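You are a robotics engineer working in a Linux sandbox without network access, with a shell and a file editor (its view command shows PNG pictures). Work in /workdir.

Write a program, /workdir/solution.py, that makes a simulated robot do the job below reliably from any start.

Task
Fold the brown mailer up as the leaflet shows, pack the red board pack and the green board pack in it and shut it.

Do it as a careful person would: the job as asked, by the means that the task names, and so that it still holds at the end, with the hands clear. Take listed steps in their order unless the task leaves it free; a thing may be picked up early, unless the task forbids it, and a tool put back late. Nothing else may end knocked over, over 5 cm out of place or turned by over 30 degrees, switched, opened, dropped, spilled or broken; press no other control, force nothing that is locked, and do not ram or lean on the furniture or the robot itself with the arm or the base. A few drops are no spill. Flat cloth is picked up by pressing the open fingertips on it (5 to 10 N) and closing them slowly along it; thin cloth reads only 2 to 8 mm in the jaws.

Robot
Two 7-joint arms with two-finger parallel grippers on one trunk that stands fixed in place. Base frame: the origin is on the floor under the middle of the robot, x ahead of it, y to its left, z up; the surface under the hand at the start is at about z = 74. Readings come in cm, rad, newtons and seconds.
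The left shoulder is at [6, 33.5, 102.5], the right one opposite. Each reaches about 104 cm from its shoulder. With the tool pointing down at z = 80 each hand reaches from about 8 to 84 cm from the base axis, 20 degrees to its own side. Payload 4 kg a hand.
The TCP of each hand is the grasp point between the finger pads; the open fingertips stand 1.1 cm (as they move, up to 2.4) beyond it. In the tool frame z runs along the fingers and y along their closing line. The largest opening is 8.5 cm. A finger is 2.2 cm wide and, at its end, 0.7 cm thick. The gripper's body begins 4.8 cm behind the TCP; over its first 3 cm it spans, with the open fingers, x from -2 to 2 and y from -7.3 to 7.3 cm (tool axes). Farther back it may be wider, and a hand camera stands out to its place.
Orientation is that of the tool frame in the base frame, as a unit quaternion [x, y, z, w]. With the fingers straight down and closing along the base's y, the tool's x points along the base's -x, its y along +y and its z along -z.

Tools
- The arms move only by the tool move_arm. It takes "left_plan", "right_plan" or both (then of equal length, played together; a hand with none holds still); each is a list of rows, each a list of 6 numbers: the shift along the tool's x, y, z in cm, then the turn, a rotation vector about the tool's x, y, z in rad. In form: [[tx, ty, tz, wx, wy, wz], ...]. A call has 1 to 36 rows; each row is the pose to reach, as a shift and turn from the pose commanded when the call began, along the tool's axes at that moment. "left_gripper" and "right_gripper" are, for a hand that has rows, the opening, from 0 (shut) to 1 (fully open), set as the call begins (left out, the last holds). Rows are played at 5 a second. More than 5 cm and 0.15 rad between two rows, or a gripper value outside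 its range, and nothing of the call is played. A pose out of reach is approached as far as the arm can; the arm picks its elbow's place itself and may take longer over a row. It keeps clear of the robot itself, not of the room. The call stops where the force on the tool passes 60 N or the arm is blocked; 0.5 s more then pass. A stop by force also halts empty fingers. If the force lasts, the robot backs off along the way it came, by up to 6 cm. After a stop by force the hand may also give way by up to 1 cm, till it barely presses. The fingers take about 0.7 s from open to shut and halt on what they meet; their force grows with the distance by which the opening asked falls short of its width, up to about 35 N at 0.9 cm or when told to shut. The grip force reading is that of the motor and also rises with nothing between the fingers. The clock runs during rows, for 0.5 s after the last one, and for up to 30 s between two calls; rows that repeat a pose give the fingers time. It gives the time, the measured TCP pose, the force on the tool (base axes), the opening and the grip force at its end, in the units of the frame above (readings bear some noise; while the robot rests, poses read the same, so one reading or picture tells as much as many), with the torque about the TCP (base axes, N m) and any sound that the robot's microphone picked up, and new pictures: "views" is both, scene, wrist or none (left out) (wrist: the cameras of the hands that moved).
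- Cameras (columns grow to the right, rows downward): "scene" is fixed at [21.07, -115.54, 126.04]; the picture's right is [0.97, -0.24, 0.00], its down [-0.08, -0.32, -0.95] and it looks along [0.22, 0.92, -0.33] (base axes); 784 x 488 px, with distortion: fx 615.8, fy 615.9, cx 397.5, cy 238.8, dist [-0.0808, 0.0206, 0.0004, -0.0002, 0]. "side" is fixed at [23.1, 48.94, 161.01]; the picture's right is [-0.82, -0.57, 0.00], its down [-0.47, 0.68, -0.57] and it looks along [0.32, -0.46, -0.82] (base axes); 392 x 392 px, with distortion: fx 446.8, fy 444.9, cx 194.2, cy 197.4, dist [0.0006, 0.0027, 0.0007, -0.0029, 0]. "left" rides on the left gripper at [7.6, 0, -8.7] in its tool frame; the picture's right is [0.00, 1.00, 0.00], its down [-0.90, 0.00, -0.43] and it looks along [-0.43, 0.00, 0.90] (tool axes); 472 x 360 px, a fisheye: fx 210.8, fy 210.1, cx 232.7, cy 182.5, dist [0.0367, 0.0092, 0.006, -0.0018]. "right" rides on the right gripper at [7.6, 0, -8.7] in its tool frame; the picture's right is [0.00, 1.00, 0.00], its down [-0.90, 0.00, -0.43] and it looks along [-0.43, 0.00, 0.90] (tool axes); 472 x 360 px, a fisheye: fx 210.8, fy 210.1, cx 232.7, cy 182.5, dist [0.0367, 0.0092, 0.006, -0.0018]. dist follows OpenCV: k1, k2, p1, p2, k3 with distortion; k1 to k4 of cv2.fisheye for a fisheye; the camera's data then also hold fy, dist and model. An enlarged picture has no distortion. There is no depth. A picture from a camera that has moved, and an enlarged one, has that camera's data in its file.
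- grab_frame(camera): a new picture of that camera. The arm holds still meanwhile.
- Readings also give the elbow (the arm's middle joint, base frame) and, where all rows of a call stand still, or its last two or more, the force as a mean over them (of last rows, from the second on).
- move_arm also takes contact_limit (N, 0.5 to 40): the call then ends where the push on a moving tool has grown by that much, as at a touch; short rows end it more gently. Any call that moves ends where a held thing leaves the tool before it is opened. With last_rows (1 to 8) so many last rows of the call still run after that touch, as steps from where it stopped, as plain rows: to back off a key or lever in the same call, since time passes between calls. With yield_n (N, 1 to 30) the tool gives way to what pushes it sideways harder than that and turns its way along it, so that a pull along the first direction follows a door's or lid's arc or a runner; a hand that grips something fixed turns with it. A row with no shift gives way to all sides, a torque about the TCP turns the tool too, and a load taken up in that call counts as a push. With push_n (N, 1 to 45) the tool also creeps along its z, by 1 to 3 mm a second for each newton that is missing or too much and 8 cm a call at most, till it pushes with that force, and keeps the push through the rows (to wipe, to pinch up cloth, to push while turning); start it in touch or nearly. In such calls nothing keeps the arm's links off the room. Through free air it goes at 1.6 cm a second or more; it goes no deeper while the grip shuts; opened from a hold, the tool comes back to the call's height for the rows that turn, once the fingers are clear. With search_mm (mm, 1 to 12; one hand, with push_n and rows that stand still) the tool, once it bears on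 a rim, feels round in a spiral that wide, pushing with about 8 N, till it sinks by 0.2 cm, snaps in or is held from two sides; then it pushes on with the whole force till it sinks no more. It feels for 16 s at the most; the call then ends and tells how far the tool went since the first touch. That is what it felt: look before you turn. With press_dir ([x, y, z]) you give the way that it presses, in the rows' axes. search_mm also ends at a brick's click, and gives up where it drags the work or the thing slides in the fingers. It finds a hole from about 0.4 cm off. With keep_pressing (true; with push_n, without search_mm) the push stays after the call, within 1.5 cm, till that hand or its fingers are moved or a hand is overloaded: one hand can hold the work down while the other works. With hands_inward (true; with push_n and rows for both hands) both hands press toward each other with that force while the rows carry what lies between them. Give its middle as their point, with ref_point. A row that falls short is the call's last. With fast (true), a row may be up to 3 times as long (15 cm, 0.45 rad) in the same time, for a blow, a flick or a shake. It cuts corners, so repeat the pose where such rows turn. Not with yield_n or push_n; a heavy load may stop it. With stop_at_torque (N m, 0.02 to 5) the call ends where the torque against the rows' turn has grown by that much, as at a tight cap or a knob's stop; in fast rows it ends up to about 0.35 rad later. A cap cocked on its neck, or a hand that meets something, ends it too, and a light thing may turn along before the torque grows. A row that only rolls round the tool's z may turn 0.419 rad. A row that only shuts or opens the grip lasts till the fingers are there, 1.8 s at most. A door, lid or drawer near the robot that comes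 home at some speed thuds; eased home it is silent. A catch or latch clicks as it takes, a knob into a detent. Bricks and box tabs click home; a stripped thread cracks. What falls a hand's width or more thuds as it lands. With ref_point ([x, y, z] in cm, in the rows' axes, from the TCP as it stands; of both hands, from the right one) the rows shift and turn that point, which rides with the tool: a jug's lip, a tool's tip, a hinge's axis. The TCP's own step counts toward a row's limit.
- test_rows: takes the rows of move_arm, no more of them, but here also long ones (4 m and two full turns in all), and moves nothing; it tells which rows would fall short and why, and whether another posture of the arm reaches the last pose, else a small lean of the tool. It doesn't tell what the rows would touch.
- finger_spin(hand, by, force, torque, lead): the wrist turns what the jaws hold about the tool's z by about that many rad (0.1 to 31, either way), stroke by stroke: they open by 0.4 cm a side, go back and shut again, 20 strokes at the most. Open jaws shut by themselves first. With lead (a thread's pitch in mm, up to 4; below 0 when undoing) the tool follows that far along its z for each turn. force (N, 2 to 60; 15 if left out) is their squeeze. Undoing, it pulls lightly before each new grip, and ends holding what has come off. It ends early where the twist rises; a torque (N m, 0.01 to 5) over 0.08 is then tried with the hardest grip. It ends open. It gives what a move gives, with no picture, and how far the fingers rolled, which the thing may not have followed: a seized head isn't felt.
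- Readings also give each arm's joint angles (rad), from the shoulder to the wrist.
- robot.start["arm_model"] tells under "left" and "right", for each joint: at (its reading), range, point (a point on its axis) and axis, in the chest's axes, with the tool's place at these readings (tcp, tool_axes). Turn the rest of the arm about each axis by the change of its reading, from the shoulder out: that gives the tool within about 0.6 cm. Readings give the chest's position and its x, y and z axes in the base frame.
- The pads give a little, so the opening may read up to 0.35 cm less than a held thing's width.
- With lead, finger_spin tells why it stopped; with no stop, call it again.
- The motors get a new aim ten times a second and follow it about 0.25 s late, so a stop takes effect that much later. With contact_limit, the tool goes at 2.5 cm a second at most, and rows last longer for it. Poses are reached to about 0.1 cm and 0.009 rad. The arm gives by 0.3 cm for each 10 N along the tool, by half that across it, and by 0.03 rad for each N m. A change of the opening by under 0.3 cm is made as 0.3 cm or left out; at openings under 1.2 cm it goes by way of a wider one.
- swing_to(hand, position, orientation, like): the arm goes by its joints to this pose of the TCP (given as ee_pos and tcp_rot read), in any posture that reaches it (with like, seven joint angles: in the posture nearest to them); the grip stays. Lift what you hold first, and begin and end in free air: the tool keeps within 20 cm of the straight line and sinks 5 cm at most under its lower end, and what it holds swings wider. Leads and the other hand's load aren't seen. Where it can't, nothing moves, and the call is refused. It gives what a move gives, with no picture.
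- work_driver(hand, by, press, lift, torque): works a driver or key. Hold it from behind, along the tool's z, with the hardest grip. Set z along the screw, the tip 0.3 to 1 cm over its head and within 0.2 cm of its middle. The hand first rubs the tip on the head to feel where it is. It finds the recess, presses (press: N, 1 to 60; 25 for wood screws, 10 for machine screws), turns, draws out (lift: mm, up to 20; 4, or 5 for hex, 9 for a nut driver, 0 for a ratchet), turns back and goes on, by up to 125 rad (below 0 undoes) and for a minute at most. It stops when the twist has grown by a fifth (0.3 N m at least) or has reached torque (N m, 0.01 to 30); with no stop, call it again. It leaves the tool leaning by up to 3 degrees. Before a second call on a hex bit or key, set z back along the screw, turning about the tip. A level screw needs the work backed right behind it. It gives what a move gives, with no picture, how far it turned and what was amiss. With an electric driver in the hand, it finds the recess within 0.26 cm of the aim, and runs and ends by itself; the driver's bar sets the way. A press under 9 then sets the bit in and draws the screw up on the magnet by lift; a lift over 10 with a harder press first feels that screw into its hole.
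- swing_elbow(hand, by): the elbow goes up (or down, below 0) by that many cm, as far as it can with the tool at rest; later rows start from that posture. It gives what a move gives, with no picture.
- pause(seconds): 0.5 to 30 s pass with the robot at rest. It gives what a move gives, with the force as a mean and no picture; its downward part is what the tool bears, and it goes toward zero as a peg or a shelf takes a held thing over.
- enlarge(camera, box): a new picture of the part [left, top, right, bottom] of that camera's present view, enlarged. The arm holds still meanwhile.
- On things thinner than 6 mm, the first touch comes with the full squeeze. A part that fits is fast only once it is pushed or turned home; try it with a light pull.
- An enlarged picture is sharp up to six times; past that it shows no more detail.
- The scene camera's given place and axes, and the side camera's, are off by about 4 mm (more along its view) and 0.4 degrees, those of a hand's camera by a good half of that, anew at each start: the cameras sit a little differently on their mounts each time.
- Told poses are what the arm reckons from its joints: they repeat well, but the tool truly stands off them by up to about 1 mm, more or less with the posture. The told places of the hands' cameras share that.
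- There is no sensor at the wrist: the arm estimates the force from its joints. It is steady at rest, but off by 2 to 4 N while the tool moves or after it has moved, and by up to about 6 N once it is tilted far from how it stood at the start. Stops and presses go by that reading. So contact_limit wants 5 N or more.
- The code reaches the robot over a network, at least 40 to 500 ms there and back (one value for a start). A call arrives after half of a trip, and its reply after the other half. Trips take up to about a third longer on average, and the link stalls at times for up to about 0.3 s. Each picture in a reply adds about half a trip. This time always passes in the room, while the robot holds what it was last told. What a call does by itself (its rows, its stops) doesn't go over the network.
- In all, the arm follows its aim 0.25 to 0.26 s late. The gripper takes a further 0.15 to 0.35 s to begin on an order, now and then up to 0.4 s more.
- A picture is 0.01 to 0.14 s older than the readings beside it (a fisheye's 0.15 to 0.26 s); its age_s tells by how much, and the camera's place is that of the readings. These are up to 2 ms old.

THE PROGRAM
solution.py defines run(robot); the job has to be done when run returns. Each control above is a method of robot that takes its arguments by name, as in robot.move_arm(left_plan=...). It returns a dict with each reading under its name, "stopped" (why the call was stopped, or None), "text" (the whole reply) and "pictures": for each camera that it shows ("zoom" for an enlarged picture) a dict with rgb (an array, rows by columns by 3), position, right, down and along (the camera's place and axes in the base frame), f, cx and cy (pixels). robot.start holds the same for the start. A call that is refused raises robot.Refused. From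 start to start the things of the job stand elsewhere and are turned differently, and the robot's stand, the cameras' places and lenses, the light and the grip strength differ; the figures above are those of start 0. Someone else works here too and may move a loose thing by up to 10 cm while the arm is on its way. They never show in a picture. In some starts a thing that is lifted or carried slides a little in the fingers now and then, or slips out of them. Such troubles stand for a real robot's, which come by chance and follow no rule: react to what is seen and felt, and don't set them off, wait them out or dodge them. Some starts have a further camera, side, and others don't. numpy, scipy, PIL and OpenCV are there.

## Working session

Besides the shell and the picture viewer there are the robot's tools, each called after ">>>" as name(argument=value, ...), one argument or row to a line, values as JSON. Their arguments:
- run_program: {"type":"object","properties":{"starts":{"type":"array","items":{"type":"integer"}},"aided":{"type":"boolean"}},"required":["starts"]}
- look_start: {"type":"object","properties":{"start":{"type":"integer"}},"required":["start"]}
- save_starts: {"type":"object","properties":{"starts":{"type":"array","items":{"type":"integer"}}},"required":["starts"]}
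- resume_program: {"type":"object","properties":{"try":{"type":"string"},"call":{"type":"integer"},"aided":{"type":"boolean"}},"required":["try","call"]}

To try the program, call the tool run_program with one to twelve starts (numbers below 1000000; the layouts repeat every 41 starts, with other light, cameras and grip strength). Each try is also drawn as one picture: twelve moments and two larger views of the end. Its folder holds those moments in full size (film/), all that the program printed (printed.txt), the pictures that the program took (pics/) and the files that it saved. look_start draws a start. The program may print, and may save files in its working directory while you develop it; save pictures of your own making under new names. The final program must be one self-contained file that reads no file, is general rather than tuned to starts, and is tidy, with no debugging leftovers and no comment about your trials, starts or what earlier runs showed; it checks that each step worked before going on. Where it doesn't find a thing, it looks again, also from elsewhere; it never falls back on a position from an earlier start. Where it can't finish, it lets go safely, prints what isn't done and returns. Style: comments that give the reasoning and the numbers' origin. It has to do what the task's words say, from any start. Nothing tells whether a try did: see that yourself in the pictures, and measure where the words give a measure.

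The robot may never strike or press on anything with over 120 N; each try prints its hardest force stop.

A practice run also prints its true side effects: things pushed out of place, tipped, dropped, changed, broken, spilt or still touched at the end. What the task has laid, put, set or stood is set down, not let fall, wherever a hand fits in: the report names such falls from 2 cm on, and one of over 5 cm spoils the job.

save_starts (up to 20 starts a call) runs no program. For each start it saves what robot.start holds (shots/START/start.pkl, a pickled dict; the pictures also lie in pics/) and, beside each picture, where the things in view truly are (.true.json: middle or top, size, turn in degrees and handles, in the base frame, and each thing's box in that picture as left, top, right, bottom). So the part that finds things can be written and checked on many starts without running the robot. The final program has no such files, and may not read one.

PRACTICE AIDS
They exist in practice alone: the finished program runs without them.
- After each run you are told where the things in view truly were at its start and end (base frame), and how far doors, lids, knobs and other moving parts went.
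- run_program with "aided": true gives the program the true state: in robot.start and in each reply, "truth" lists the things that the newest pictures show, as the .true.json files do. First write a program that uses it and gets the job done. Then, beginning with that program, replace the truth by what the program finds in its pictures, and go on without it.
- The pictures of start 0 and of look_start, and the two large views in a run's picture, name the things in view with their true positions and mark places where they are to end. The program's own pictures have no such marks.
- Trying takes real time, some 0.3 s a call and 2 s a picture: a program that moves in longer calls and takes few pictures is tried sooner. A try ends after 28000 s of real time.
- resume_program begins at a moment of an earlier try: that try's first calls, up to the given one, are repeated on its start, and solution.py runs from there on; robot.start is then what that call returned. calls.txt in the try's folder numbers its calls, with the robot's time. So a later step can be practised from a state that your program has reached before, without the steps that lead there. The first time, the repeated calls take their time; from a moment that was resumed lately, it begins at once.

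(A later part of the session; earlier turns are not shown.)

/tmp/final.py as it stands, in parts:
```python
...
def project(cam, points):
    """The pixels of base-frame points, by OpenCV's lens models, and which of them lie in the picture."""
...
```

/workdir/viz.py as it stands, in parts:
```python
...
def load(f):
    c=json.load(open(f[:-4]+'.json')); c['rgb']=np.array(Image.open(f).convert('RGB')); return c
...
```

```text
truly, at the start (base frame, cm): brown mailer middle [47.8, -8.9, 74.1], turned -72.0 degrees; red board pack middle [54.2, 20.6, 75.0], turned 167.0 degrees; brown mailer inside top [48.2, -8.8, 74.2], turned -72.0 degrees; green board pack middle [42.0, -40.4, 75.0], turned 3.0 degrees; brown mailer right inner wall middle [52.7, -24.5, 74.1], turned to 0.0 degrees (shut 90.0, open 0.0); brown mailer right wall top middle [52.0, -22.1, 74.1], turned to 0.0 degrees (shut 90.0, open 0.0); brown mailer right outer wall middle [51.2, -19.6, 74.1], turned to -0.0 degrees (shut 90.0, open 0.0); brown mailer right front ear middle [43.7, -21.8, 74.1], turned to -0.0 degrees (shut 90.0, open 0.0); brown mailer right back ear middle [58.6, -17.1, 74.1], turned to 0.0 degrees (shut 90.0, open 0.0); brown mailer left back ear middle [52.0, 3.9, 74.1], turned to 0.0 degrees (shut 90.0, open 0.0); brown mailer left lid wing middle [60.2, 5.2, 74.1], turned to 0.0 degrees (shut 90.0, open 0.0); brown mailer right lid wing middle [66.1, -13.4, 74.1], turned to 0.0 degrees (shut 90.0, open 0.0); brown mailer left wall top middle [43.7, 4.2, 74.1], turned to 0.0 degrees (shut 90.0, open 0.0); brown mailer left inner wall middle [42.9, 6.6, 74.1], turned to 0.0 degrees (shut 90.0, open 0.0); brown mailer left outer wall middle [44.5, 1.8, 74.1], turned to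 -0.0 degrees (shut 90.0, open 0.0); brown mailer front wall middle [40.3, -11.3, 74.1], turned to 0.0 degrees (shut 90.0, open 0.0)
truly, at the end (base frame, cm): brown mailer middle [50.8, 0.7, 74.1], turned 90.0 degrees; red board pack middle [51.2, 4.4, 75.2], turned 90.0 degrees; brown mailer inside top [50.4, 0.7, 74.2], turned 90.0 degrees; brown mailer right wall top middle [50.8, 9.3, 78.8], turned to 90.5 degrees (shut 90.0, open 0.0); brown mailer left wall top middle [50.9, -7.9, 78.8], turned to 89.6 degrees (shut 90.0, open 0.0); brown mailer right outer wall middle [50.7, 9.6, 76.5], turned to 89.5 degrees (shut 90.0, open 0.0); brown mailer right lid wing middle [50.9, 8.8, 76.9], turned to 87.4 degrees (shut 90.0, open 0.0); brown mailer right inner wall middle [50.8, 9.1, 76.5], turned to 89.8 degrees (shut 90.0, open 0.0); brown mailer right back ear middle [47.6, 9.3, 76.2], turned to 89.5 degrees (shut 90.0, open 0.0); brown mailer right front ear middle [54.0, 9.3, 76.3], turned to 89.5 degrees (shut 90.0, open 0.0); brown mailer left outer wall middle [50.9, -8.1, 76.5], turned to 89.4 degrees (shut 90.0, open 0.0); brown mailer left lid wing middle [51.0, -7.4, 76.9], turned to 88.0 degrees (shut 90.0, open 0.0); brown mailer left inner wall middle [50.9, -7.7, 76.5], turned to 90.1 degrees (shut 90.0, open 0.0); brown mailer left back ear middle [47.7, -7.9, 76.2], turned to 89.5 degrees (shut 90.0, open 0.0); brown mailer left front ear middle [54.1, -7.9, 76.3], turned to 89.5 degrees (shut 90.0, open 0.0); brown mailer lid middle [50.8, 0.7, 78.6], turned to 91.1 degrees (shut 90.0, open 0.0)
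truly, parts that move: brown mailer right inner wall turns from 90 (shut) to 0 (open) degrees: 0 at the start, -27.9 to 105.7 on the way, 89.8 at the end; brown mailer right wall top turns from 90 (shut) to 0 (open) degrees: 0 at the start, 0 to 132.2 on the way, 90.5 at the end; brown mailer right outer wall turns from 90 (shut) to 0 (open) degrees: -0 at the start, -0.2 to 90.5 on the way, 89.5 at the end; brown mailer right front ear turns from 90 (shut) to 0 (open) degrees: -0 at the start, -27.7 to 156.6 on the way, 89.5 at the end; brown mailer right back ear turns from 90 (shut) to 0 (open) degrees: 0 at the start, -23.8 to 151.9 on the way, 89.5 at the end; brown mailer left back ear turns from 90 (shut) to 0 (open) degrees: 0 at the start, -23.8 to 151.9 on the way, 89.5 at the end; brown mailer left lid wing turns from 90 (shut) to 0 (open) degrees: 0 at the start, 0 to 153.4 on the way, 88 at the end; brown mailer right lid wing turns from 90 (shut) to 0 (open) degrees: 0 at the start, 0 to 151.3 on the way, 87.4 at the end
The mailer is folded, holds both packs and is shut.

start 39: the program ran to its end; ended at 757 s after 369 calls; force stops 0; side effects: none; picture: runs/068_start39/film.png
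truly, at the start (base frame, cm): brown mailer middle [40.7, 14.8, 74.1], turned -100.0 degrees; red board pack middle [57.9, 37.2, 75.0], turned -78.0 degrees; brown mailer inside top [41.1, 14.7, 74.2], turned -100.0 degrees; green board pack middle [62.8, -14.9, 75.0], turned -26.0 degrees; brown mailer right lid wing middle [55.0, 2.5, 74.1], turned to 0.0 degrees (shut 90.0, open 0.0); brown mailer right back ear middle [46.6, 2.6, 74.1], turned to 0.0 degrees (shut 90.0, open 0.0); brown mailer right inner wall middle [38.0, -1.3, 74.1], turned to 0.0 degrees (shut 90.0, open 0.0); brown mailer right wall top middle [38.4, 1.2, 74.1], turned to 0.0 degrees (shut 90.0, open 0.0); brown mailer right outer wall middle [38.9, 3.7, 74.1], turned to 0.0 degrees (shut 90.0, open 0.0); brown mailer lid middle [56.3, 12.2, 74.1], turned to -0.0 degrees (shut 90.0, open 0.0); brown mailer left inner wall middle [43.4, 30.9, 74.1], turned to 0.0 degrees (shut 90.0, open 0.0); brown mailer tuck flap middle [63.7, 10.9, 74.1], turned to -0.0 degrees (shut 90.0, open 0.0); brown mailer left wall top middle [43.0, 28.4, 74.1], turned to 0.0 degrees (shut 90.0, open 0.0); brown mailer back wall middle [48.6, 13.5, 74.1], turned to -0.0 degrees (shut 90.0, open 0.0); brown mailer left back ear middle [50.2, 24.3, 74.1], turned to 0.0 degrees (shut 90.0, open 0.0); brown mailer left outer wall middle [42.6, 25.8, 74.1], turned to -0.0 degrees (shut 90.0, open 0.0)
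truly, at the end (base frame, cm): brown mailer middle [50.8, -1.4, 74.1], turned 89.0 degrees; red board pack middle [51.2, 2.1, 75.2], turned -91.0 degrees; brown mailer inside top [50.4, -1.4, 74.2], turned 89.0 degrees; green board pack middle [51.0, -4.8, 75.2], turned -91.0 degrees; brown mailer left wall top middle [50.6, -10.0, 78.8], turned to 89.8 degrees (shut 90.0, open 0.0); brown mailer left outer wall middle [50.6, -10.2, 76.5], turned to 89.4 degrees (shut 90.0, open 0.0); brown mailer left lid wing middle [50.8, -9.4, 76.9], turned to 88.6 degrees (shut 90.0, open 0.0); brown mailer left inner wall middle [50.6, -9.7, 76.5], turned to 89.4 degrees (shut 90.0, open 0.0); brown mailer right wall top middle [50.9, 7.2, 78.8], turned to 90.4 degrees (shut 90.0, open 0.0); brown mailer left back ear middle [47.5, -9.9, 76.2], turned to 89.5 degrees (shut 90.0, open 0.0); brown mailer left front ear middle [53.8, -10.1, 76.3], turned to 89.5 degrees (shut 90.0, open 0.0); brown mailer right outer wall middle [50.9, 7.5, 76.5], turned to 89.5 degrees (shut 90.0, open 0.0); brown mailer right lid wing middle [51.1, 6.7, 76.9], turned to 87.3 degrees (shut 90.0, open 0.0); brown mailer right inner wall middle [50.9, 7.0, 76.5], turned to 89.9 degrees (shut 90.0, open 0.0); brown mailer right back ear middle [47.8, 7.3, 76.2], turned to 89.5 degrees (shut 90.0, open 0.0); brown mailer right front ear middle [54.1, 7.2, 76.3], turned to 89.5 degrees (shut 90.0, open 0.0)
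truly, parts that move: brown mailer right lid wing turns from 90 (shut) to 0 (open) degrees: 0 at the start, 0 to 151.8 on the way, 87.3 at the end; brown mailer right back ear turns from 90 (shut) to 0 (open) degrees: 0 at the start, -24.4 to 153 on the way, 89.5 at the end; brown mailer right inner wall turns from 90 (shut) to 0 (open) degrees: 0 at the start, -26.6 to 105.2 on the way, 89.9 at the end; brown mailer right wall top turns from 90 (shut) to 0 (open) degrees: 0 at the start, 0 to 134.6 on the way, 90.4 at the end; brown mailer right outer wall turns from 90 (shut) to 0 (open) degrees: 0 at the start, 0 to 90.5 on the way, 89.5 at the end; brown mailer lid turns from 90 (shut) to 0 (open) degrees: -0 at the start, -14.2 to 91.1 on the way, 91.1 at the end; brown mailer left inner wall turns from 90 (shut) to 0 (open) degrees: 0 at the start, -20.3 to 104.1 on the way, 89.4 at the end; brown mailer tuck flap turns from 90 (shut) to 0 (open) degrees: -0 at the start, -5.8 to 106.4 on the way, 88.3 at the end
The mailer is folded, holds both packs and is shut.

start 40: the program ran to its end; ended at 678 s after 318 calls; force stops 0; side effects: none; picture: runs/068_start40/film.png
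truly, at the start (base frame, cm): brown mailer middle [58.7, 1.3, 74.1], turned 141.0 degrees; red board pack middle [62.6, 30.0, 75.0], turned 85.0 degrees; brown mailer inside top [58.4, 1.0, 74.2], turned 141.0 degrees; green board pack middle [65.0, -26.9, 75.0], turned -89.0 degrees; brown mailer left lid wing middle [56.3, -17.3, 74.1], turned to 0.0 degrees (shut 90.0, open 0.0); brown mailer tuck flap middle [44.1, -16.9, 74.1], turned to -0.0 degrees (shut 90.0, open 0.0); brown mailer lid middle [48.8, -11.0, 74.1], turned to -0.0 degrees (shut 90.0, open 0.0); brown mailer left back ear middle [62.4, -11.7, 74.1], turned to 0.0 degrees (shut 90.0, open 0.0); brown mailer back wall middle [53.7, -4.9, 74.1], turned to -0.0 degrees (shut 90.0, open 0.0); brown mailer right lid wing middle [41.1, -5.2, 74.1], turned to 0.0 degrees (shut 90.0, open 0.0); brown mailer left outer wall middle [67.4, -5.7, 74.1], turned to -0.0 degrees (shut 90.0, open 0.0); brown mailer right back ear middle [45.2, 2.1, 74.1], turned to 0.0 degrees (shut 90.0, open 0.0); brown mailer left wall top middle [69.5, -7.3, 74.1], turned to 0.0 degrees (shut 90.0, open 0.0); brown mailer left inner wall middle [71.5, -8.9, 74.1], turned to 0.0 degrees (shut 90.0, open 0.0); brown mailer right inner wall middle [45.9, 11.5, 74.1], turned to 0.0 degrees (shut 90.0, open 0.0); brown mailer right wall top middle [47.9, 9.9, 74.1], turned to 0.0 degrees (shut 90.0, open 0.0)
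truly, at the end (base frame, cm): brown mailer middle [54.5, -1.1, 74.1], turned 88.0 degrees; red board pack middle [54.7, 2.6, 75.2], turned 88.0 degrees; brown mailer inside top [54.1, -1.1, 74.2], turned 88.0 degrees; green board pack middle [54.6, -4.3, 75.2], turned -92.0 degrees; brown mailer left wall top middle [54.2, -9.7, 78.8], turned to 90.6 degrees (shut 90.0, open 0.0); brown mailer left outer wall middle [54.2, -10.0, 76.5], turned to 89.4 degrees (shut 90.0, open 0.0); brown mailer right wall top middle [54.8, 7.5, 78.8], turned to 90.3 degrees (shut 90.0, open 0.0); brown mailer left back ear middle [51.1, -9.6, 76.2], turned to 89.5 degrees (shut 90.0, open 0.0); brown mailer left lid wing middle [54.4, -9.2, 76.9], turned to 88.0 degrees (shut 90.0, open 0.0); brown mailer left inner wall middle [54.3, -9.5, 76.5], turned to 89.1 degrees (shut 90.0, open 0.0); brown mailer left front ear middle [57.4, -9.8, 76.3], turned to 89.5 degrees (shut 90.0, open 0.0); brown mailer right back ear middle [51.6, 7.6, 76.2], turned to 89.5 degrees (shut 90.0, open 0.0); brown mailer right outer wall middle [54.8, 7.7, 76.5], turned to 89.5 degrees (shut 90.0, open 0.0); brown mailer right lid wing middle [54.9, 7.0, 76.9], turned to 87.4 degrees (shut 90.0, open 0.0); brown mailer right inner wall middle [54.7, 7.3, 76.5], turned to 90.0 degrees (shut 90.0, open 0.0); brown mailer right front ear middle [58.0, 7.4, 76.3], turned to 89.5 degrees (shut 90.0, open 0.0)
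truly, parts that move: brown mailer left lid wing turns from 90 (shut) to 0 (open) degrees: 0 at the start, 0 to 150.7 on the way, 88 at the end; brown mailer tuck flap turns from 90 (shut) to 0 (open) degrees: -0 at the start, -5.6 to 109.8 on the way, 88.3 at the end; brown mailer lid turns from 90 (shut) to 0 (open) degrees: -0 at the start, -16 to 91.1 on the way, 91.1 at the end; brown mailer left back ear turns from 90 (shut) to 0 (open) degrees: 0 at the start, -20.4 to 153.2 on the way, 89.5 at the end; brown mailer back wall turns from 90 (shut) to 0 (open) degrees: -0 at the start, -0.1 to 149.4 on the way, 90.2 at the end; brown mailer right lid wing turns from 90 (shut) to 0 (open) degrees: 0 at the start, -0.9 to 151.4 on the way, 87.4 at the end; brown mailer left outer wall turns from 90 (shut) to 0 (open) degrees: -0 at the start, -0.1 to 90.5 on the way, 89.4 at the end; brown mailer right back ear turns from 90 (shut) to 0 (open) degrees: 0 at the start, -20.4 to 154.6 on the way, 89.5 at the end
The mailer is folded, holds both packs and is shut.
```

```bash
cd /workdir; for s in 30 31 32 33 34 35 36 37 38 39 40; do ./seq runs/068_start$s | awk 'NR==1{printf "%s: ",$1} NR>4{printf "%d%s ",length($3),($3~/T/?"T":($3~/P/?"P":($3~/G\.G/?"k":"")))} END{print ""}'; done; ./ends 68; python3 - <<'E'
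import glob
from PIL import Image,ImageDraw
im=Image.open('/workdir/pics/ends68.png')
f=sorted(glob.glob('/workdir/runs/068_start38/pics/*_left.png'))[-2]; print(f)
p=Image.open(f).crop((145,85,335,250)).resize((380,330),Image.LANCZOS); ImageDraw.Draw(p).text((4,4),'start38 before shutting',fill='yellow')
im.paste(p,(3*380,660)); im.save('/workdir/pics/ends68b.png')
E
```

```text
runs/068_start30: 17k 3 32T 18P 19P 20 20 40P 34P 21 24 32 17k 17k 17 
runs/068_start31: 17k 16k 31T 36T 23T 18P 19P 20 20 34P 34P 24 32 17k 17k 17 
runs/068_start32: 17k 16k 3 34T 23T 18P 19P 20 20 34P 42P 24 33 17k 17k 17 
runs/068_start33: 17k 34T 23T 19P 19P 20 20 35P 41P 24 32 17k 17k 17 
runs/068_start34: 17k 3 16k 3 30T 23T 18P 19P 20 20 41P 35P 24 32 12k 17k 17k 17k 17 
runs/068_start35: 17k 33T 18P 19P 20 20 34P 42P 24 32 18k 17k 17 
runs/068_start36: 17k 3 16k 3 35T 23T 18P 19P 20 20 34P 40P 24 33 17k 17k 17 
runs/068_start37: 17k 3 33T 23T 15 17P 19P 20 20 34P 41P 24 32 19k 17k 17 
runs/068_start38: 17k 34T 18P 19P 20 20 41P 34P 24 32 17k 17k 17 
runs/068_start39: 17k 32T 29T 23T 19P 19P 20 20 34P 34P 24 32 17k 17k 17 
runs/068_start40: 16T 28T 19P 19P 20 20 34P 40P 24 32 17k 17k 17 
/workdir/runs/068_start38/pics/354_left.png
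```

View /workdir/pics/ends68b.png

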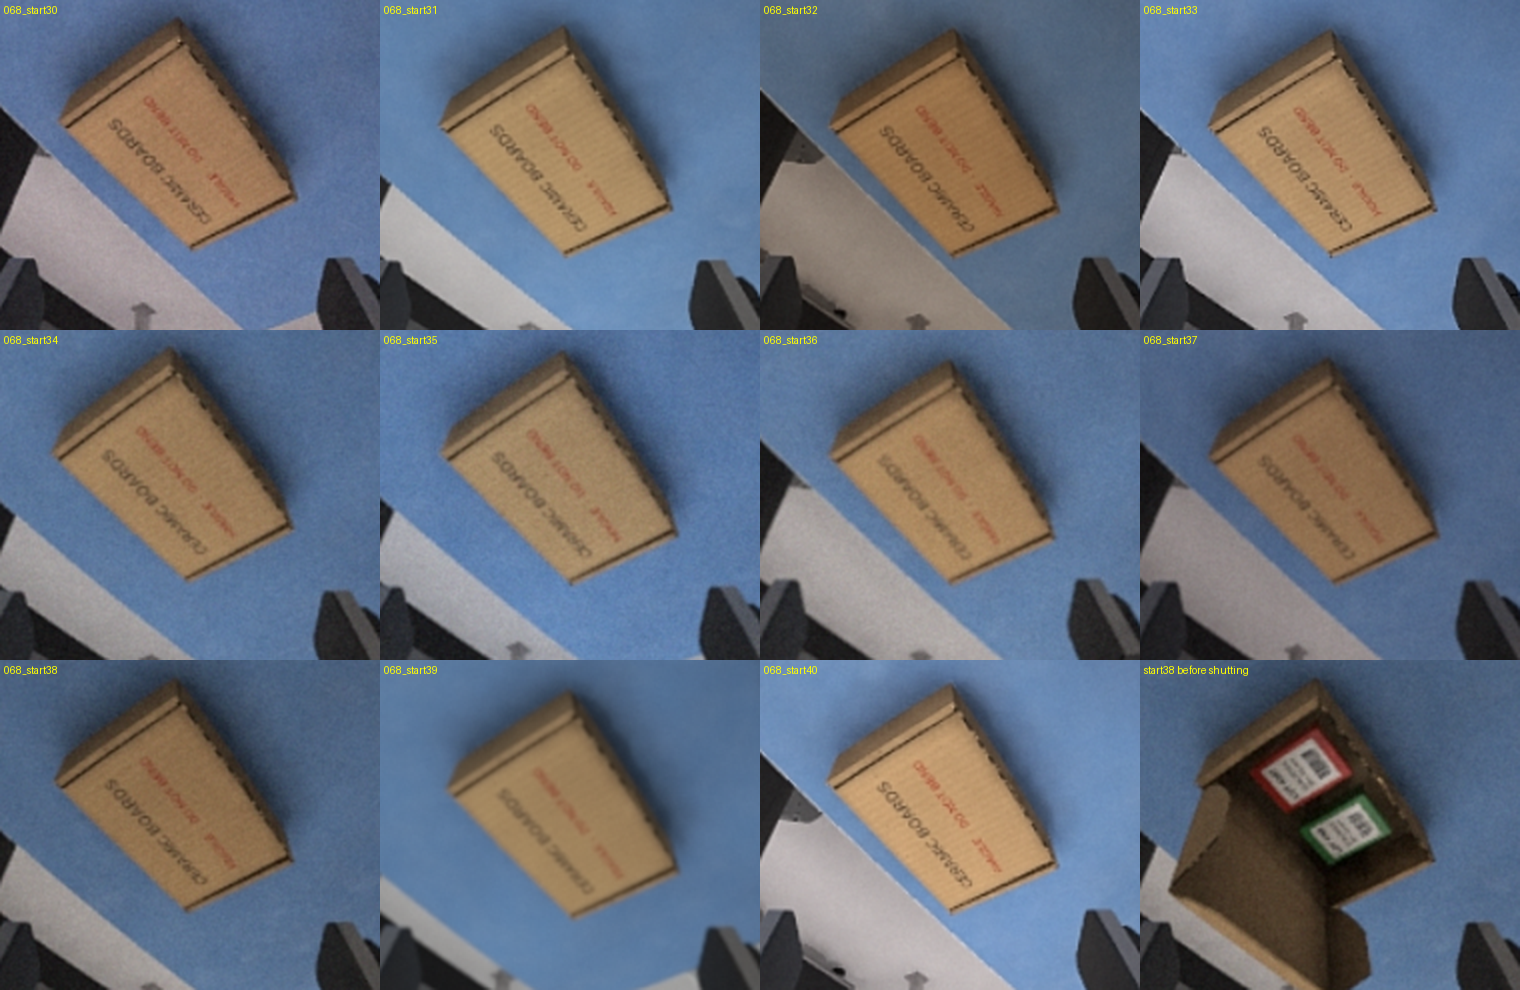

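```bash
cd /workdir && ./seq runs/068_start34 | tail -6; ./seq runs/068_start37 | sed -n 7,10p; ./seq runs/068_start40 | sed -n 4,6p; cat > /tmp/m.py <<'E'
import glob,json,re,sys,numpy as np,cv2
from PIL import Image,ImageDraw
sys.path.insert(0,'/workdir'); import solution as S
def pics(d):
    L=[l.split() for l in open(d+'/calls.txt')]; G=[int(l[0]) for l in L if l[3]=='grab_frame']
    F=[f for f in sorted(glob.glob(d+'/pics/*.png')) if '/000_' not in f]
    s=''.join({'move_arm':'.','grab_frame':'G','pause':'P','swing_to':'S','test_rows':'T'}[l[3]] for l in L)
    return dict(zip(G,F)),[m for m in re.finditer(r'.*?GG\.',s)]
def top(f):
    c=json.load(open(f[:-3]+'json')); c['rgb']=np.array(Image.open(f).convert('RGB'))
    if 'f' not in c: c['f']=c['fx']
    X,Y=np.meshgrid(np.arange(85,22,-.2),np.arange(48,-40,-.2),indexing='ij')
    px,ok=S.project(c,np.dstack([X,Y,0*X+74])); px=px.astype(np.float32)
    return Image.fromarray(cv2.remap(c['rgb'],px[...,0],px[...,1],cv2.INTER_LINEAR))
im=Image.new('RGB',(3*440,2*315))
for i,(s,n) in enumerate(((34,12),(37,15),(40,16))):
    P,M=pics(f'/workdir/runs/068_start{s}'); k=next(k for k,m in enumerate(M) if k>2 and len(m[0])==n)
    for j,m in enumerate((M[k-1] if s!=40 else M[0],M[k])):
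        p=top(P[m.end()-2]); ImageDraw.Draw(p).text((4,4),f'{s} '+('before','after')[j],fill='yellow'); im.paste(p,(i*440,j*315))
im.save('/workdir/pics/moved68.png')
E
python3 /tmp/m.py
```

```text
  285 568.1 .G...........................GG.
  317 640.3 .G.G.....GG.
  329 655.8 .G.G..........GG.
  346 684.8 .G.G..........GG.
  363 711.5 .G.G..........GG.
  380 740.9 ...G..........GG.
  36 74.4 .TTT...G....................S.GG.
  69 146.3 .TT...G.............GG.
  92 192.2 ...G........GG.
  107 220.2 ..........P...GG.
  12 36.0 .GG.
  16 44.7 ..TT...G.....GG.
  32 71.8 .TT......................GG.
```

View /workdir/pics/moved68.png

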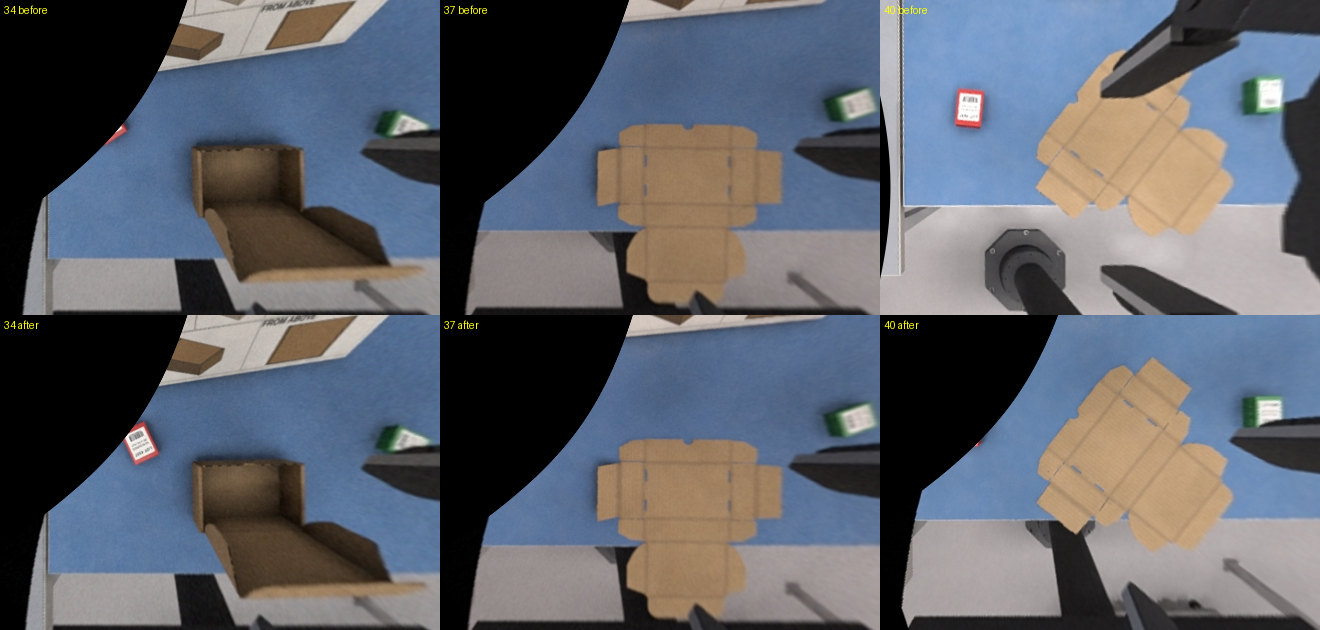

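>>> run_program(
  starts=[4100,4105,4109,4110,4111,4112,4113,4115,4116,4117,4118,4119],
)

```text
start 4100: the program ran to its end; ended at 784 s after 390 calls; force stops 0; side effects: none; picture: runs/069_start4100/film.png
truly, at the start (base frame, cm): brown mailer middle [47.8, -4.2, 74.1], turned -96.0 degrees; red board pack middle [43.7, 27.6, 75.0], turned 54.0 degrees; brown mailer inside top [48.2, -4.2, 74.2], turned -96.0 degrees; green board pack middle [41.0, -28.1, 75.0], turned -8.0 degrees; brown mailer left front ear middle [41.3, 7.6, 74.1], turned to -0.0 degrees (shut 90.0, open 0.0); brown mailer left inner wall middle [49.6, 12.0, 74.1], turned to 0.0 degrees (shut 90.0, open 0.0); brown mailer left wall top middle [49.3, 9.5, 74.1], turned to 0.0 degrees (shut 90.0, open 0.0); brown mailer left outer wall middle [49.0, 7.0, 74.1], turned to -0.0 degrees (shut 90.0, open 0.0); brown mailer right inner wall middle [46.0, -20.4, 74.1], turned to 0.0 degrees (shut 90.0, open 0.0); brown mailer right wall top middle [46.3, -17.9, 74.1], turned to 0.0 degrees (shut 90.0, open 0.0); brown mailer left back ear middle [56.8, 5.9, 74.1], turned to 0.0 degrees (shut 90.0, open 0.0); brown mailer right outer wall middle [46.6, -15.3, 74.1], turned to -0.0 degrees (shut 90.0, open 0.0); brown mailer right back ear middle [54.4, -16.0, 74.1], turned to 0.0 degrees (shut 90.0, open 0.0); brown mailer front wall middle [40.0, -3.3, 74.1], turned to 0.0 degrees (shut 90.0, open 0.0); brown mailer right front ear middle [38.9, -14.3, 74.1], turned to -0.0 degrees (shut 90.0, open 0.0); brown mailer back wall middle [55.7, -5.0, 74.1], turned to -0.0 degrees (shut 90.0, open 0.0)
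truly, at the end (base frame, cm): brown mailer middle [50.8, -1.1, 74.1], turned 89.0 degrees; red board pack middle [51.2, 2.9, 75.2], turned 88.0 degrees; brown mailer inside top [50.4, -1.1, 74.2], turned 89.0 degrees; green board pack middle [50.8, -4.3, 75.2], turned -91.0 degrees; brown mailer left wall top middle [50.6, -9.7, 78.8], turned to 91.0 degrees (shut 90.0, open 0.0); brown mailer right wall top middle [51.0, 7.6, 78.8], turned to 90.6 degrees (shut 90.0, open 0.0); brown mailer left outer wall middle [50.6, -9.9, 76.5], turned to 89.4 degrees (shut 90.0, open 0.0); brown mailer left lid wing middle [50.8, -9.1, 76.9], turned to 88.5 degrees (shut 90.0, open 0.0); brown mailer left inner wall middle [50.6, -9.4, 76.5], turned to 88.2 degrees (shut 90.0, open 0.0); brown mailer left back ear middle [47.5, -9.6, 76.2], turned to 89.5 degrees (shut 90.0, open 0.0); brown mailer left front ear middle [53.8, -9.7, 76.3], turned to 89.5 degrees (shut 90.0, open 0.0); brown mailer right outer wall middle [51.0, 7.8, 76.5], turned to 89.5 degrees (shut 90.0, open 0.0); brown mailer right lid wing middle [51.1, 7.0, 76.9], turned to 87.5 degrees (shut 90.0, open 0.0); brown mailer right inner wall middle [51.0, 7.3, 76.5], turned to 89.5 degrees (shut 90.0, open 0.0); brown mailer right back ear middle [47.8, 7.6, 76.2], turned to 89.5 degrees (shut 90.0, open 0.0); brown mailer right front ear middle [54.2, 7.5, 76.3], turned to 89.5 degrees (shut 90.0, open 0.0)
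truly, parts that move: brown mailer left front ear turns from 90 (shut) to 0 (open) degrees: -0 at the start, -27.7 to 154 on the way, 89.5 at the end; brown mailer left inner wall turns from 90 (shut) to 0 (open) degrees: 0 at the start, -24.2 to 99.9 on the way, 88.2 at the end; brown mailer left wall top turns from 90 (shut) to 0 (open) degrees: 0 at the start, 0 to 132.7 on the way, 91 at the end; brown mailer left outer wall turns from 90 (shut) to 0 (open) degrees: -0 at the start, -0.1 to 90.5 on the way, 89.4 at the end; brown mailer right inner wall turns from 90 (shut) to 0 (open) degrees: 0 at the start, -22.9 to 104.2 on the way, 89.5 at the end; brown mailer right wall top turns from 90 (shut) to 0 (open) degrees: 0 at the start, 0 to 127.9 on the way, 90.6 at the end; brown mailer left back ear turns from 90 (shut) to 0 (open) degrees: 0 at the start, -21.8 to 152.7 on the way, 89.5 at the end; brown mailer right outer wall turns from 90 (shut) to 0 (open) degrees: -0 at the start, -0.1 to 90.5 on the way, 89.5 at the end
The mailer is folded, holds both packs and is shut.

start 4105: the program ran to its end; ended at 688 s after 311 calls; force stops 0; side effects: none; picture: runs/069_start4105/film.png
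truly, at the start (base frame, cm): brown mailer middle [59.5, 0.7, 74.1], turned 69.0 degrees; red board pack middle [63.5, 36.9, 75.0], turned 117.0 degrees; brown mailer inside top [59.1, 0.9, 74.2], turned 69.0 degrees; green board pack middle [63.2, -23.5, 75.0], turned -151.0 degrees; brown mailer left inner wall middle [53.7, -14.5, 74.1], turned to 0.0 degrees (shut 90.0, open 0.0); brown mailer left wall top middle [54.6, -12.2, 74.1], turned to 0.0 degrees (shut 90.0, open 0.0); brown mailer left outer wall middle [55.5, -9.8, 74.1], turned to -0.0 degrees (shut 90.0, open 0.0); brown mailer left back ear middle [48.3, -6.8, 74.1], turned to 0.0 degrees (shut 90.0, open 0.0); brown mailer left front ear middle [62.9, -12.3, 74.1], turned to -0.0 degrees (shut 90.0, open 0.0); brown mailer left lid wing middle [41.0, -2.7, 74.1], turned to 0.0 degrees (shut 90.0, open 0.0); brown mailer right lid wing middle [47.9, 15.5, 74.1], turned to 0.0 degrees (shut 90.0, open 0.0); brown mailer back wall middle [52.0, 3.5, 74.1], turned to -0.0 degrees (shut 90.0, open 0.0); brown mailer front wall middle [66.9, -2.1, 74.1], turned to 0.0 degrees (shut 90.0, open 0.0); brown mailer right back ear middle [56.1, 13.8, 74.1], turned to 0.0 degrees (shut 90.0, open 0.0); brown mailer lid middle [44.7, 6.3, 74.1], turned to -0.0 degrees (shut 90.0, open 0.0); brown mailer tuck flap middle [37.7, 9.0, 74.1], turned to -0.0 degrees (shut 90.0, open 0.0)
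truly, at the end (base frame, cm): brown mailer middle [50.8, -0.7, 74.1], turned 89.0 degrees; red board pack middle [51.1, 3.2, 75.2], turned 90.0 degrees; brown mailer inside top [50.4, -0.7, 74.2], turned 89.0 degrees; green board pack middle [51.0, -4.0, 75.2], turned -92.0 degrees; brown mailer left wall top middle [50.6, -9.4, 78.8], turned to 90.5 degrees (shut 90.0, open 0.0); brown mailer right wall top middle [51.0, 7.9, 78.8], turned to 91.5 degrees (shut 90.0, open 0.0); brown mailer left outer wall middle [50.6, -9.6, 76.5], turned to 89.4 degrees (shut 90.0, open 0.0); brown mailer left lid wing middle [50.8, -8.8, 76.9], turned to 88.5 degrees (shut 90.0, open 0.0); brown mailer left inner wall middle [50.6, -9.1, 76.5], turned to 88.8 degrees (shut 90.0, open 0.0); brown mailer left back ear middle [47.5, -9.3, 76.2], turned to 89.5 degrees (shut 90.0, open 0.0); brown mailer left front ear middle [53.8, -9.4, 76.3], turned to 89.5 degrees (shut 90.0, open 0.0); brown mailer right outer wall middle [51.0, 8.1, 76.5], turned to 89.5 degrees (shut 90.0, open 0.0); brown mailer right lid wing middle [51.2, 7.3, 76.9], turned to 87.3 degrees (shut 90.0, open 0.0); brown mailer right inner wall middle [51.0, 7.7, 76.5], turned to 88.8 degrees (shut 90.0, open 0.0); brown mailer right back ear middle [47.9, 8.0, 76.2], turned to 89.5 degrees (shut 90.0, open 0.0); brown mailer right front ear middle [54.2, 7.8, 76.3], turned to 89.5 degrees (shut 90.0, open 0.0)
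truly, parts that move: brown mailer left inner wall turns from 90 (shut) to 0 (open) degrees: 0 at the start, -23.4 to 104.9 on the way, 88.8 at the end; brown mailer left wall top turns from 90 (shut) to 0 (open) degrees: 0 at the start, 0 to 129.3 on the way, 90.5 at the end; brown mailer left outer wall turns from 90 (shut) to 0 (open) degrees: -0 at the start, -0.2 to 90.5 on the way, 89.4 at the end; brown mailer left back ear turns from 90 (shut) to 0 (open) degrees: 0 at the start, -20.4 to 153.3 on the way, 89.5 at the end; brown mailer left front ear turns from 90 (shut) to 0 (open) degrees: -0 at the start, -27.7 to 156 on the way, 89.5 at the end; brown mailer left lid wing turns from 90 (shut) to 0 (open) degrees: 0 at the start, 0 to 150.8 on the way, 88.5 at the end; brown mailer right lid wing turns from 90 (shut) to 0 (open) degrees: 0 at the start, 0 to 150.2 on the way, 87.3 at the end; brown mailer back wall turns from 90 (shut) to 0 (open) degrees: -0 at the start, -0.1 to 149.3 on the way, 90.4 at the end
The mailer is folded, holds both packs and is shut.

start 4109: the program ran to its end; ended at 650 s after 333 calls; force stops 0; side effects: none; picture: runs/069_start4109/film.png
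truly, at the start (base frame, cm): brown mailer middle [60.8, 1.3, 74.1], turned 173.0 degrees; red board pack middle [60.4, 25.9, 75.0], turned 139.0 degrees; brown mailer inside top [60.7, 0.9, 74.2], turned 173.0 degrees; green board pack middle [50.8, -28.3, 75.0], turned 34.0 degrees; brown mailer right lid wing middle [49.2, -13.4, 74.1], turned to 0.0 degrees (shut 90.0, open 0.0); brown mailer right front ear middle [50.8, 10.4, 74.1], turned to -0.0 degrees (shut 90.0, open 0.0); brown mailer right inner wall middle [44.6, 3.3, 74.1], turned to 0.0 degrees (shut 90.0, open 0.0); brown mailer right wall top middle [47.1, 3.0, 74.1], turned to 0.0 degrees (shut 90.0, open 0.0); brown mailer right outer wall middle [49.6, 2.7, 74.1], turned to -0.0 degrees (shut 90.0, open 0.0); brown mailer right back ear middle [48.9, -5.1, 74.1], turned to 0.0 degrees (shut 90.0, open 0.0); brown mailer tuck flap middle [57.9, -21.8, 74.1], turned to -0.0 degrees (shut 90.0, open 0.0); brown mailer lid middle [58.8, -14.3, 74.1], turned to -0.0 degrees (shut 90.0, open 0.0); brown mailer front wall middle [61.7, 9.2, 74.1], turned to 0.0 degrees (shut 90.0, open 0.0); brown mailer back wall middle [59.8, -6.6, 74.1], turned to -0.0 degrees (shut 90.0, open 0.0); brown mailer left lid wing middle [68.5, -15.8, 74.1], turned to 0.0 degrees (shut 90.0, open 0.0)
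truly, at the end (base frame, cm): brown mailer middle [51.0, -1.5, 74.1], turned 89.0 degrees; red board pack middle [51.7, 2.1, 75.2], turned 89.0 degrees; brown mailer inside top [50.6, -1.5, 74.2], turned 89.0 degrees; green board pack middle [51.2, -5.1, 75.2], turned 89.0 degrees; brown mailer left wall top middle [50.8, -10.1, 78.8], turned to 89.9 degrees (shut 90.0, open 0.0); brown mailer left outer wall middle [50.8, -10.4, 76.5], turned to 89.4 degrees (shut 90.0, open 0.0); brown mailer left lid wing middle [51.0, -9.6, 76.9], turned to 88.7 degrees (shut 90.0, open 0.0); brown mailer left inner wall middle [50.8, -9.9, 76.5], turned to 89.2 degrees (shut 90.0, open 0.0); brown mailer left back ear middle [47.7, -10.1, 76.2], turned to 89.5 degrees (shut 90.0, open 0.0); brown mailer left front ear middle [54.0, -10.2, 76.3], turned to 89.5 degrees (shut 90.0, open 0.0); brown mailer right wall top middle [51.2, 7.1, 78.8], turned to 90.1 degrees (shut 90.0, open 0.0); brown mailer right outer wall middle [51.2, 7.3, 76.5], turned to 89.5 degrees (shut 90.0, open 0.0); brown mailer right lid wing middle [51.4, 6.6, 76.9], turned to 87.3 degrees (shut 90.0, open 0.0); brown mailer right inner wall middle [51.2, 6.9, 76.5], turned to 90.3 degrees (shut 90.0, open 0.0); brown mailer right back ear middle [48.1, 7.2, 76.2], turned to 89.5 degrees (shut 90.0, open 0.0); brown mailer right front ear middle [54.4, 7.0, 76.3], turned to 89.5 degrees (shut 90.0, open 0.0)
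truly, parts that move: brown mailer right lid wing turns from 90 (shut) to 0 (open) degrees: 0 at the start, 0 to 152.4 on the way, 87.3 at the end; brown mailer right front ear turns from 90 (shut) to 0 (open) degrees: -0 at the start, -27.7 to 158 on the way, 89.5 at the end; brown mailer right inner wall turns from 90 (shut) to 0 (open) degrees: 0 at the start, -25.5 to 104.8 on the way, 90.3 at the end; brown mailer right wall top turns from 90 (shut) to 0 (open) degrees: 0 at the start, 0 to 130.4 on the way, 90.1 at the end; brown mailer right outer wall turns from 90 (shut) to 0 (open) degrees: -0 at the start, -0 to 90.5 on the way, 89.5 at the end; brown mailer right back ear turns from 90 (shut) to 0 (open) degrees: 0 at the start, -22.5 to 154.3 on the way, 89.5 at the end; brown mailer tuck flap turns from 90 (shut) to 0 (open) degrees: -0 at the start, -15.2 to 106.6 on the way, 88.2 at the end; brown mailer lid turns from 90 (shut) to 0 (open) degrees: -0 at the start, -15.1 to 91.2 on the way, 91.2 at the end
The mailer is folded, holds both packs and is shut.

start 4110: the program ran to its end; ended at 806 s after 394 calls; force stops 0; side effects: none; picture: runs/069_start4110/film.png
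truly, at the start (base frame, cm): brown mailer middle [50.3, -2.5, 74.1], turned -121.0 degrees; red board pack middle [45.1, 21.5, 75.0], turned -21.0 degrees; brown mailer inside top [50.6, -2.7, 74.2], turned -121.0 degrees; green board pack middle [68.6, -23.5, 75.2], turned -166.0 degrees; brown mailer left front ear middle [49.2, 10.9, 74.1], turned to -0.0 degrees (shut 90.0, open 0.0); brown mailer left inner wall middle [58.6, 11.5, 74.1], turned to -0.0 degrees (shut 90.0, open 0.0); brown mailer left wall top middle [57.3, 9.3, 74.1], turned to -0.0 degrees (shut 90.0, open 0.0); brown mailer left outer wall middle [56.0, 7.1, 74.1], turned to -0.0 degrees (shut 90.0, open 0.0); brown mailer right inner wall middle [41.9, -16.5, 74.1], turned to 0.0 degrees (shut 90.0, open 0.0); brown mailer front wall middle [43.5, 1.6, 74.1], turned to -0.0 degrees (shut 90.0, open 0.0); brown mailer right wall top middle [43.2, -14.3, 74.1], turned to 0.0 degrees (shut 90.0, open 0.0); brown mailer right outer wall middle [44.5, -12.1, 74.1], turned to 0.0 degrees (shut 90.0, open 0.0); brown mailer right back ear middle [51.3, -16.0, 74.1], turned to 0.0 degrees (shut 90.0, open 0.0); brown mailer left back ear middle [62.6, 3.0, 74.1], turned to 0.0 degrees (shut 90.0, open 0.0); brown mailer right front ear middle [37.9, -8.0, 74.1], turned to 0.0 degrees (shut 90.0, open 0.0); brown mailer right lid wing middle [59.1, -19.1, 74.1], turned to 0.0 degrees (shut 90.0, open 0.0)
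truly, at the end (base frame, cm): brown mailer middle [50.7, -1.4, 74.1], turned 88.0 degrees; brown mailer inside top [50.3, -1.3, 74.2], turned 88.0 degrees; green board pack middle [50.7, -4.7, 75.2], turned -91.0 degrees; brown mailer left wall top middle [50.5, -10.0, 78.8], turned to 90.9 degrees (shut 90.0, open 0.0); brown mailer left outer wall middle [50.4, -10.2, 76.5], turned to 89.5 degrees (shut 90.0, open 0.0); brown mailer left lid wing middle [50.6, -9.4, 76.9], turned to 87.3 degrees (shut 90.0, open 0.0); brown mailer right wall top middle [50.9, 7.3, 78.8], turned to 90.4 degrees (shut 90.0, open 0.0); brown mailer left inner wall middle [50.5, -9.7, 76.5], turned to 89.5 degrees (shut 90.0, open 0.0); brown mailer left front ear middle [53.7, -10.1, 76.3], turned to 89.5 degrees (shut 90.0, open 0.0); brown mailer left back ear middle [47.3, -9.9, 76.2], turned to 89.5 degrees (shut 90.0, open 0.0); brown mailer right outer wall middle [50.9, 7.5, 76.5], turned to 89.5 degrees (shut 90.0, open 0.0); brown mailer right lid wing middle [51.1, 6.7, 76.9], turned to 87.3 degrees (shut 90.0, open 0.0); brown mailer right inner wall middle [50.9, 7.0, 76.5], turned to 89.9 degrees (shut 90.0, open 0.0); brown mailer right back ear middle [47.8, 7.3, 76.2], turned to 89.5 degrees (shut 90.0, open 0.0); brown mailer right front ear middle [54.1, 7.2, 76.3], turned to 89.5 degrees (shut 90.0, open 0.0); brown mailer lid middle [50.7, -1.4, 78.6], turned to 91.1 degrees (shut 90.0, open 0.0)
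truly, parts that move: brown mailer left front ear turns from 90 (shut) to 0 (open) degrees: -0 at the start, -27.7 to 154.8 on the way, 89.5 at the end; brown mailer left inner wall turns from 90 (shut) to 0 (open) degrees: -0 at the start, -23.2 to 104 on the way, 89.5 at the end; brown mailer left wall top turns from 90 (shut) to 0 (open) degrees: -0 at the start, -0 to 128 on the way, 90.9 at the end; brown mailer left outer wall turns from 90 (shut) to 0 (open) degrees: -0 at the start, -0.2 to 90.5 on the way, 89.5 at the end; brown mailer right inner wall turns from 90 (shut) to 0 (open) degrees: 0 at the start, -18.9 to 104.7 on the way, 89.9 at the end; brown mailer front wall turns from 90 (shut) to 0 (open) degrees: -0 at the start, -0 to 149.6 on the way, 89.3 at the end; brown mailer right wall top turns from 90 (shut) to 0 (open) degrees: 0 at the start, 0 to 127.5 on the way, 90.4 at the end; brown mailer right outer wall turns from 90 (shut) to 0 (open) degrees: 0 at the start, -0.1 to 90.5 on the way, 89.5 at the end
The mailer is folded, holds both packs and is shut.

start 4111: the program ran to its end; ended at 826 s after 373 calls; force stops 0; side effects: none; picture: runs/069_start4111/film.png
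truly, at the start (base frame, cm): brown mailer middle [51.9, -0.8, 74.1], turned -69.0 degrees; red board pack middle [40.8, 25.9, 75.0], turned -125.0 degrees; brown mailer inside top [52.2, -0.7, 74.2], turned -69.0 degrees; green board pack middle [66.5, -19.2, 75.0], turned -158.0 degrees; brown mailer left inner wall middle [46.1, 14.5, 74.1], turned to 0.0 degrees (shut 90.0, open 0.0); brown mailer left wall top middle [47.0, 12.1, 74.1], turned to 0.0 degrees (shut 90.0, open 0.0); brown mailer left back ear middle [55.3, 12.3, 74.1], turned to 0.0 degrees (shut 90.0, open 0.0); brown mailer left outer wall middle [47.9, 9.7, 74.1], turned to -0.0 degrees (shut 90.0, open 0.0); brown mailer left lid wing middle [63.4, 14.0, 74.1], turned to 0.0 degrees (shut 90.0, open 0.0); brown mailer left front ear middle [40.7, 6.7, 74.1], turned to -0.0 degrees (shut 90.0, open 0.0); brown mailer right front ear middle [48.5, -13.9, 74.1], turned to -0.0 degrees (shut 90.0, open 0.0); brown mailer back wall middle [59.3, 2.0, 74.1], turned to -0.0 degrees (shut 90.0, open 0.0); brown mailer lid middle [66.6, 4.8, 74.1], turned to -0.0 degrees (shut 90.0, open 0.0); brown mailer front wall middle [44.5, -3.6, 74.1], turned to 0.0 degrees (shut 90.0, open 0.0); brown mailer right outer wall middle [55.8, -11.3, 74.1], turned to -0.0 degrees (shut 90.0, open 0.0); brown mailer right wall top middle [56.8, -13.7, 74.1], turned to 0.0 degrees (shut 90.0, open 0.0)
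truly, at the end (base frame, cm): brown mailer middle [50.6, -0.9, 74.1], turned 88.0 degrees; red board pack middle [51.0, 2.9, 75.2], turned -91.0 degrees; brown mailer inside top [50.2, -0.8, 74.2], turned 88.0 degrees; green board pack middle [51.1, -4.1, 75.2], turned -92.0 degrees; brown mailer left wall top middle [50.3, -9.5, 78.8], turned to 90.4 degrees (shut 90.0, open 0.0); brown mailer right wall top middle [50.9, 7.8, 78.8], turned to 90.9 degrees (shut 90.0, open 0.0); brown mailer left outer wall middle [50.3, -9.7, 76.5], turned to 89.4 degrees (shut 90.0, open 0.0); brown mailer left lid wing middle [50.5, -8.9, 76.9], turned to 88.3 degrees (shut 90.0, open 0.0); brown mailer left inner wall middle [50.4, -9.2, 76.5], turned to 89.1 degrees (shut 90.0, open 0.0); brown mailer left front ear middle [53.5, -9.6, 76.3], turned to 89.5 degrees (shut 90.0, open 0.0); brown mailer left back ear middle [47.2, -9.4, 76.2], turned to 89.5 degrees (shut 90.0, open 0.0); brown mailer right outer wall middle [50.9, 8.0, 76.5], turned to 89.5 degrees (shut 90.0, open 0.0); brown mailer right lid wing middle [51.1, 7.2, 76.9], turned to 87.4 degrees (shut 90.0, open 0.0); brown mailer right inner wall middle [50.9, 7.5, 76.5], turned to 89.4 degrees (shut 90.0, open 0.0); brown mailer right back ear middle [47.8, 7.9, 76.2], turned to 89.5 degrees (shut 90.0, open 0.0); brown mailer right front ear middle [54.1, 7.6, 76.3], turned to 89.5 degrees (shut 90.0, open 0.0)
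truly, parts that move: brown mailer left inner wall turns from 90 (shut) to 0 (open) degrees: 0 at the start, -27.3 to 106.4 on the way, 89.1 at the end; brown mailer left wall top turns from 90 (shut) to 0 (open) degrees: 0 at the start, -0.3 to 134 on the way, 90.4 at the end; brown mailer left back ear turns from 90 (shut) to 0 (open) degrees: 0 at the start, -23.2 to 150.4 on the way, 89.5 at the end; brown mailer left outer wall turns from 90 (shut) to 0 (open) degrees: -0 at the start, -0.2 to 90.5 on the way, 89.4 at the end; brown mailer left lid wing turns from 90 (shut) to 0 (open) degrees: 0 at the start, 0 to 154.7 on the way, 88.3 at the end; brown mailer left front ear turns from 90 (shut) to 0 (open) degrees: -0 at the start, -27.7 to 158 on the way, 89.5 at the end; brown mailer right front ear turns from 90 (shut) to 0 (open) degrees: -0 at the start, -27.7 to 159.3 on the way, 89.5 at the end; brown mailer back wall turns from 90 (shut) to 0 (open) degrees: -0 at the start, -0.1 to 150.4 on the way, 90.6 at the end
The mailer is folded, holds both packs and is shut.

start 4112: the program ran to its end; ended at 717 s after 330 calls; force stops 0; side effects: none; picture: runs/069_start4112/film.png
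truly, at the start (base frame, cm): brown mailer middle [60.6, -3.6, 74.1], turned -80.0 degrees; red board pack middle [61.6, 29.8, 75.0], turned -24.0 degrees; brown mailer inside top [61.0, -3.5, 74.2], turned -80.0 degrees; green board pack middle [69.3, -29.8, 75.0], turned 99.0 degrees; brown mailer left inner wall middle [57.9, 12.5, 74.1], turned to 0.0 degrees (shut 90.0, open 0.0); brown mailer left wall top middle [58.4, 10.0, 74.1], turned to 0.0 degrees (shut 90.0, open 0.0); brown mailer left outer wall middle [58.8, 7.5, 74.1], turned to -0.0 degrees (shut 90.0, open 0.0); brown mailer left front ear middle [51.1, 6.0, 74.1], turned to -0.0 degrees (shut 90.0, open 0.0); brown mailer left back ear middle [66.5, 8.6, 74.1], turned to 0.0 degrees (shut 90.0, open 0.0); brown mailer right front ear middle [54.8, -15.7, 74.1], turned to -0.0 degrees (shut 90.0, open 0.0); brown mailer right wall top middle [62.9, -17.1, 74.1], turned to 0.0 degrees (shut 90.0, open 0.0); brown mailer right outer wall middle [62.5, -14.6, 74.1], turned to -0.0 degrees (shut 90.0, open 0.0); brown mailer right inner wall middle [63.3, -19.6, 74.1], turned to 0.0 degrees (shut 90.0, open 0.0); brown mailer front wall middle [52.8, -4.9, 74.1], turned to 0.0 degrees (shut 90.0, open 0.0); brown mailer left lid wing middle [74.9, 8.7, 74.1], turned to 0.0 degrees (shut 90.0, open 0.0); brown mailer back wall middle [68.5, -2.2, 74.1], turned to -0.0 degrees (shut 90.0, open 0.0)
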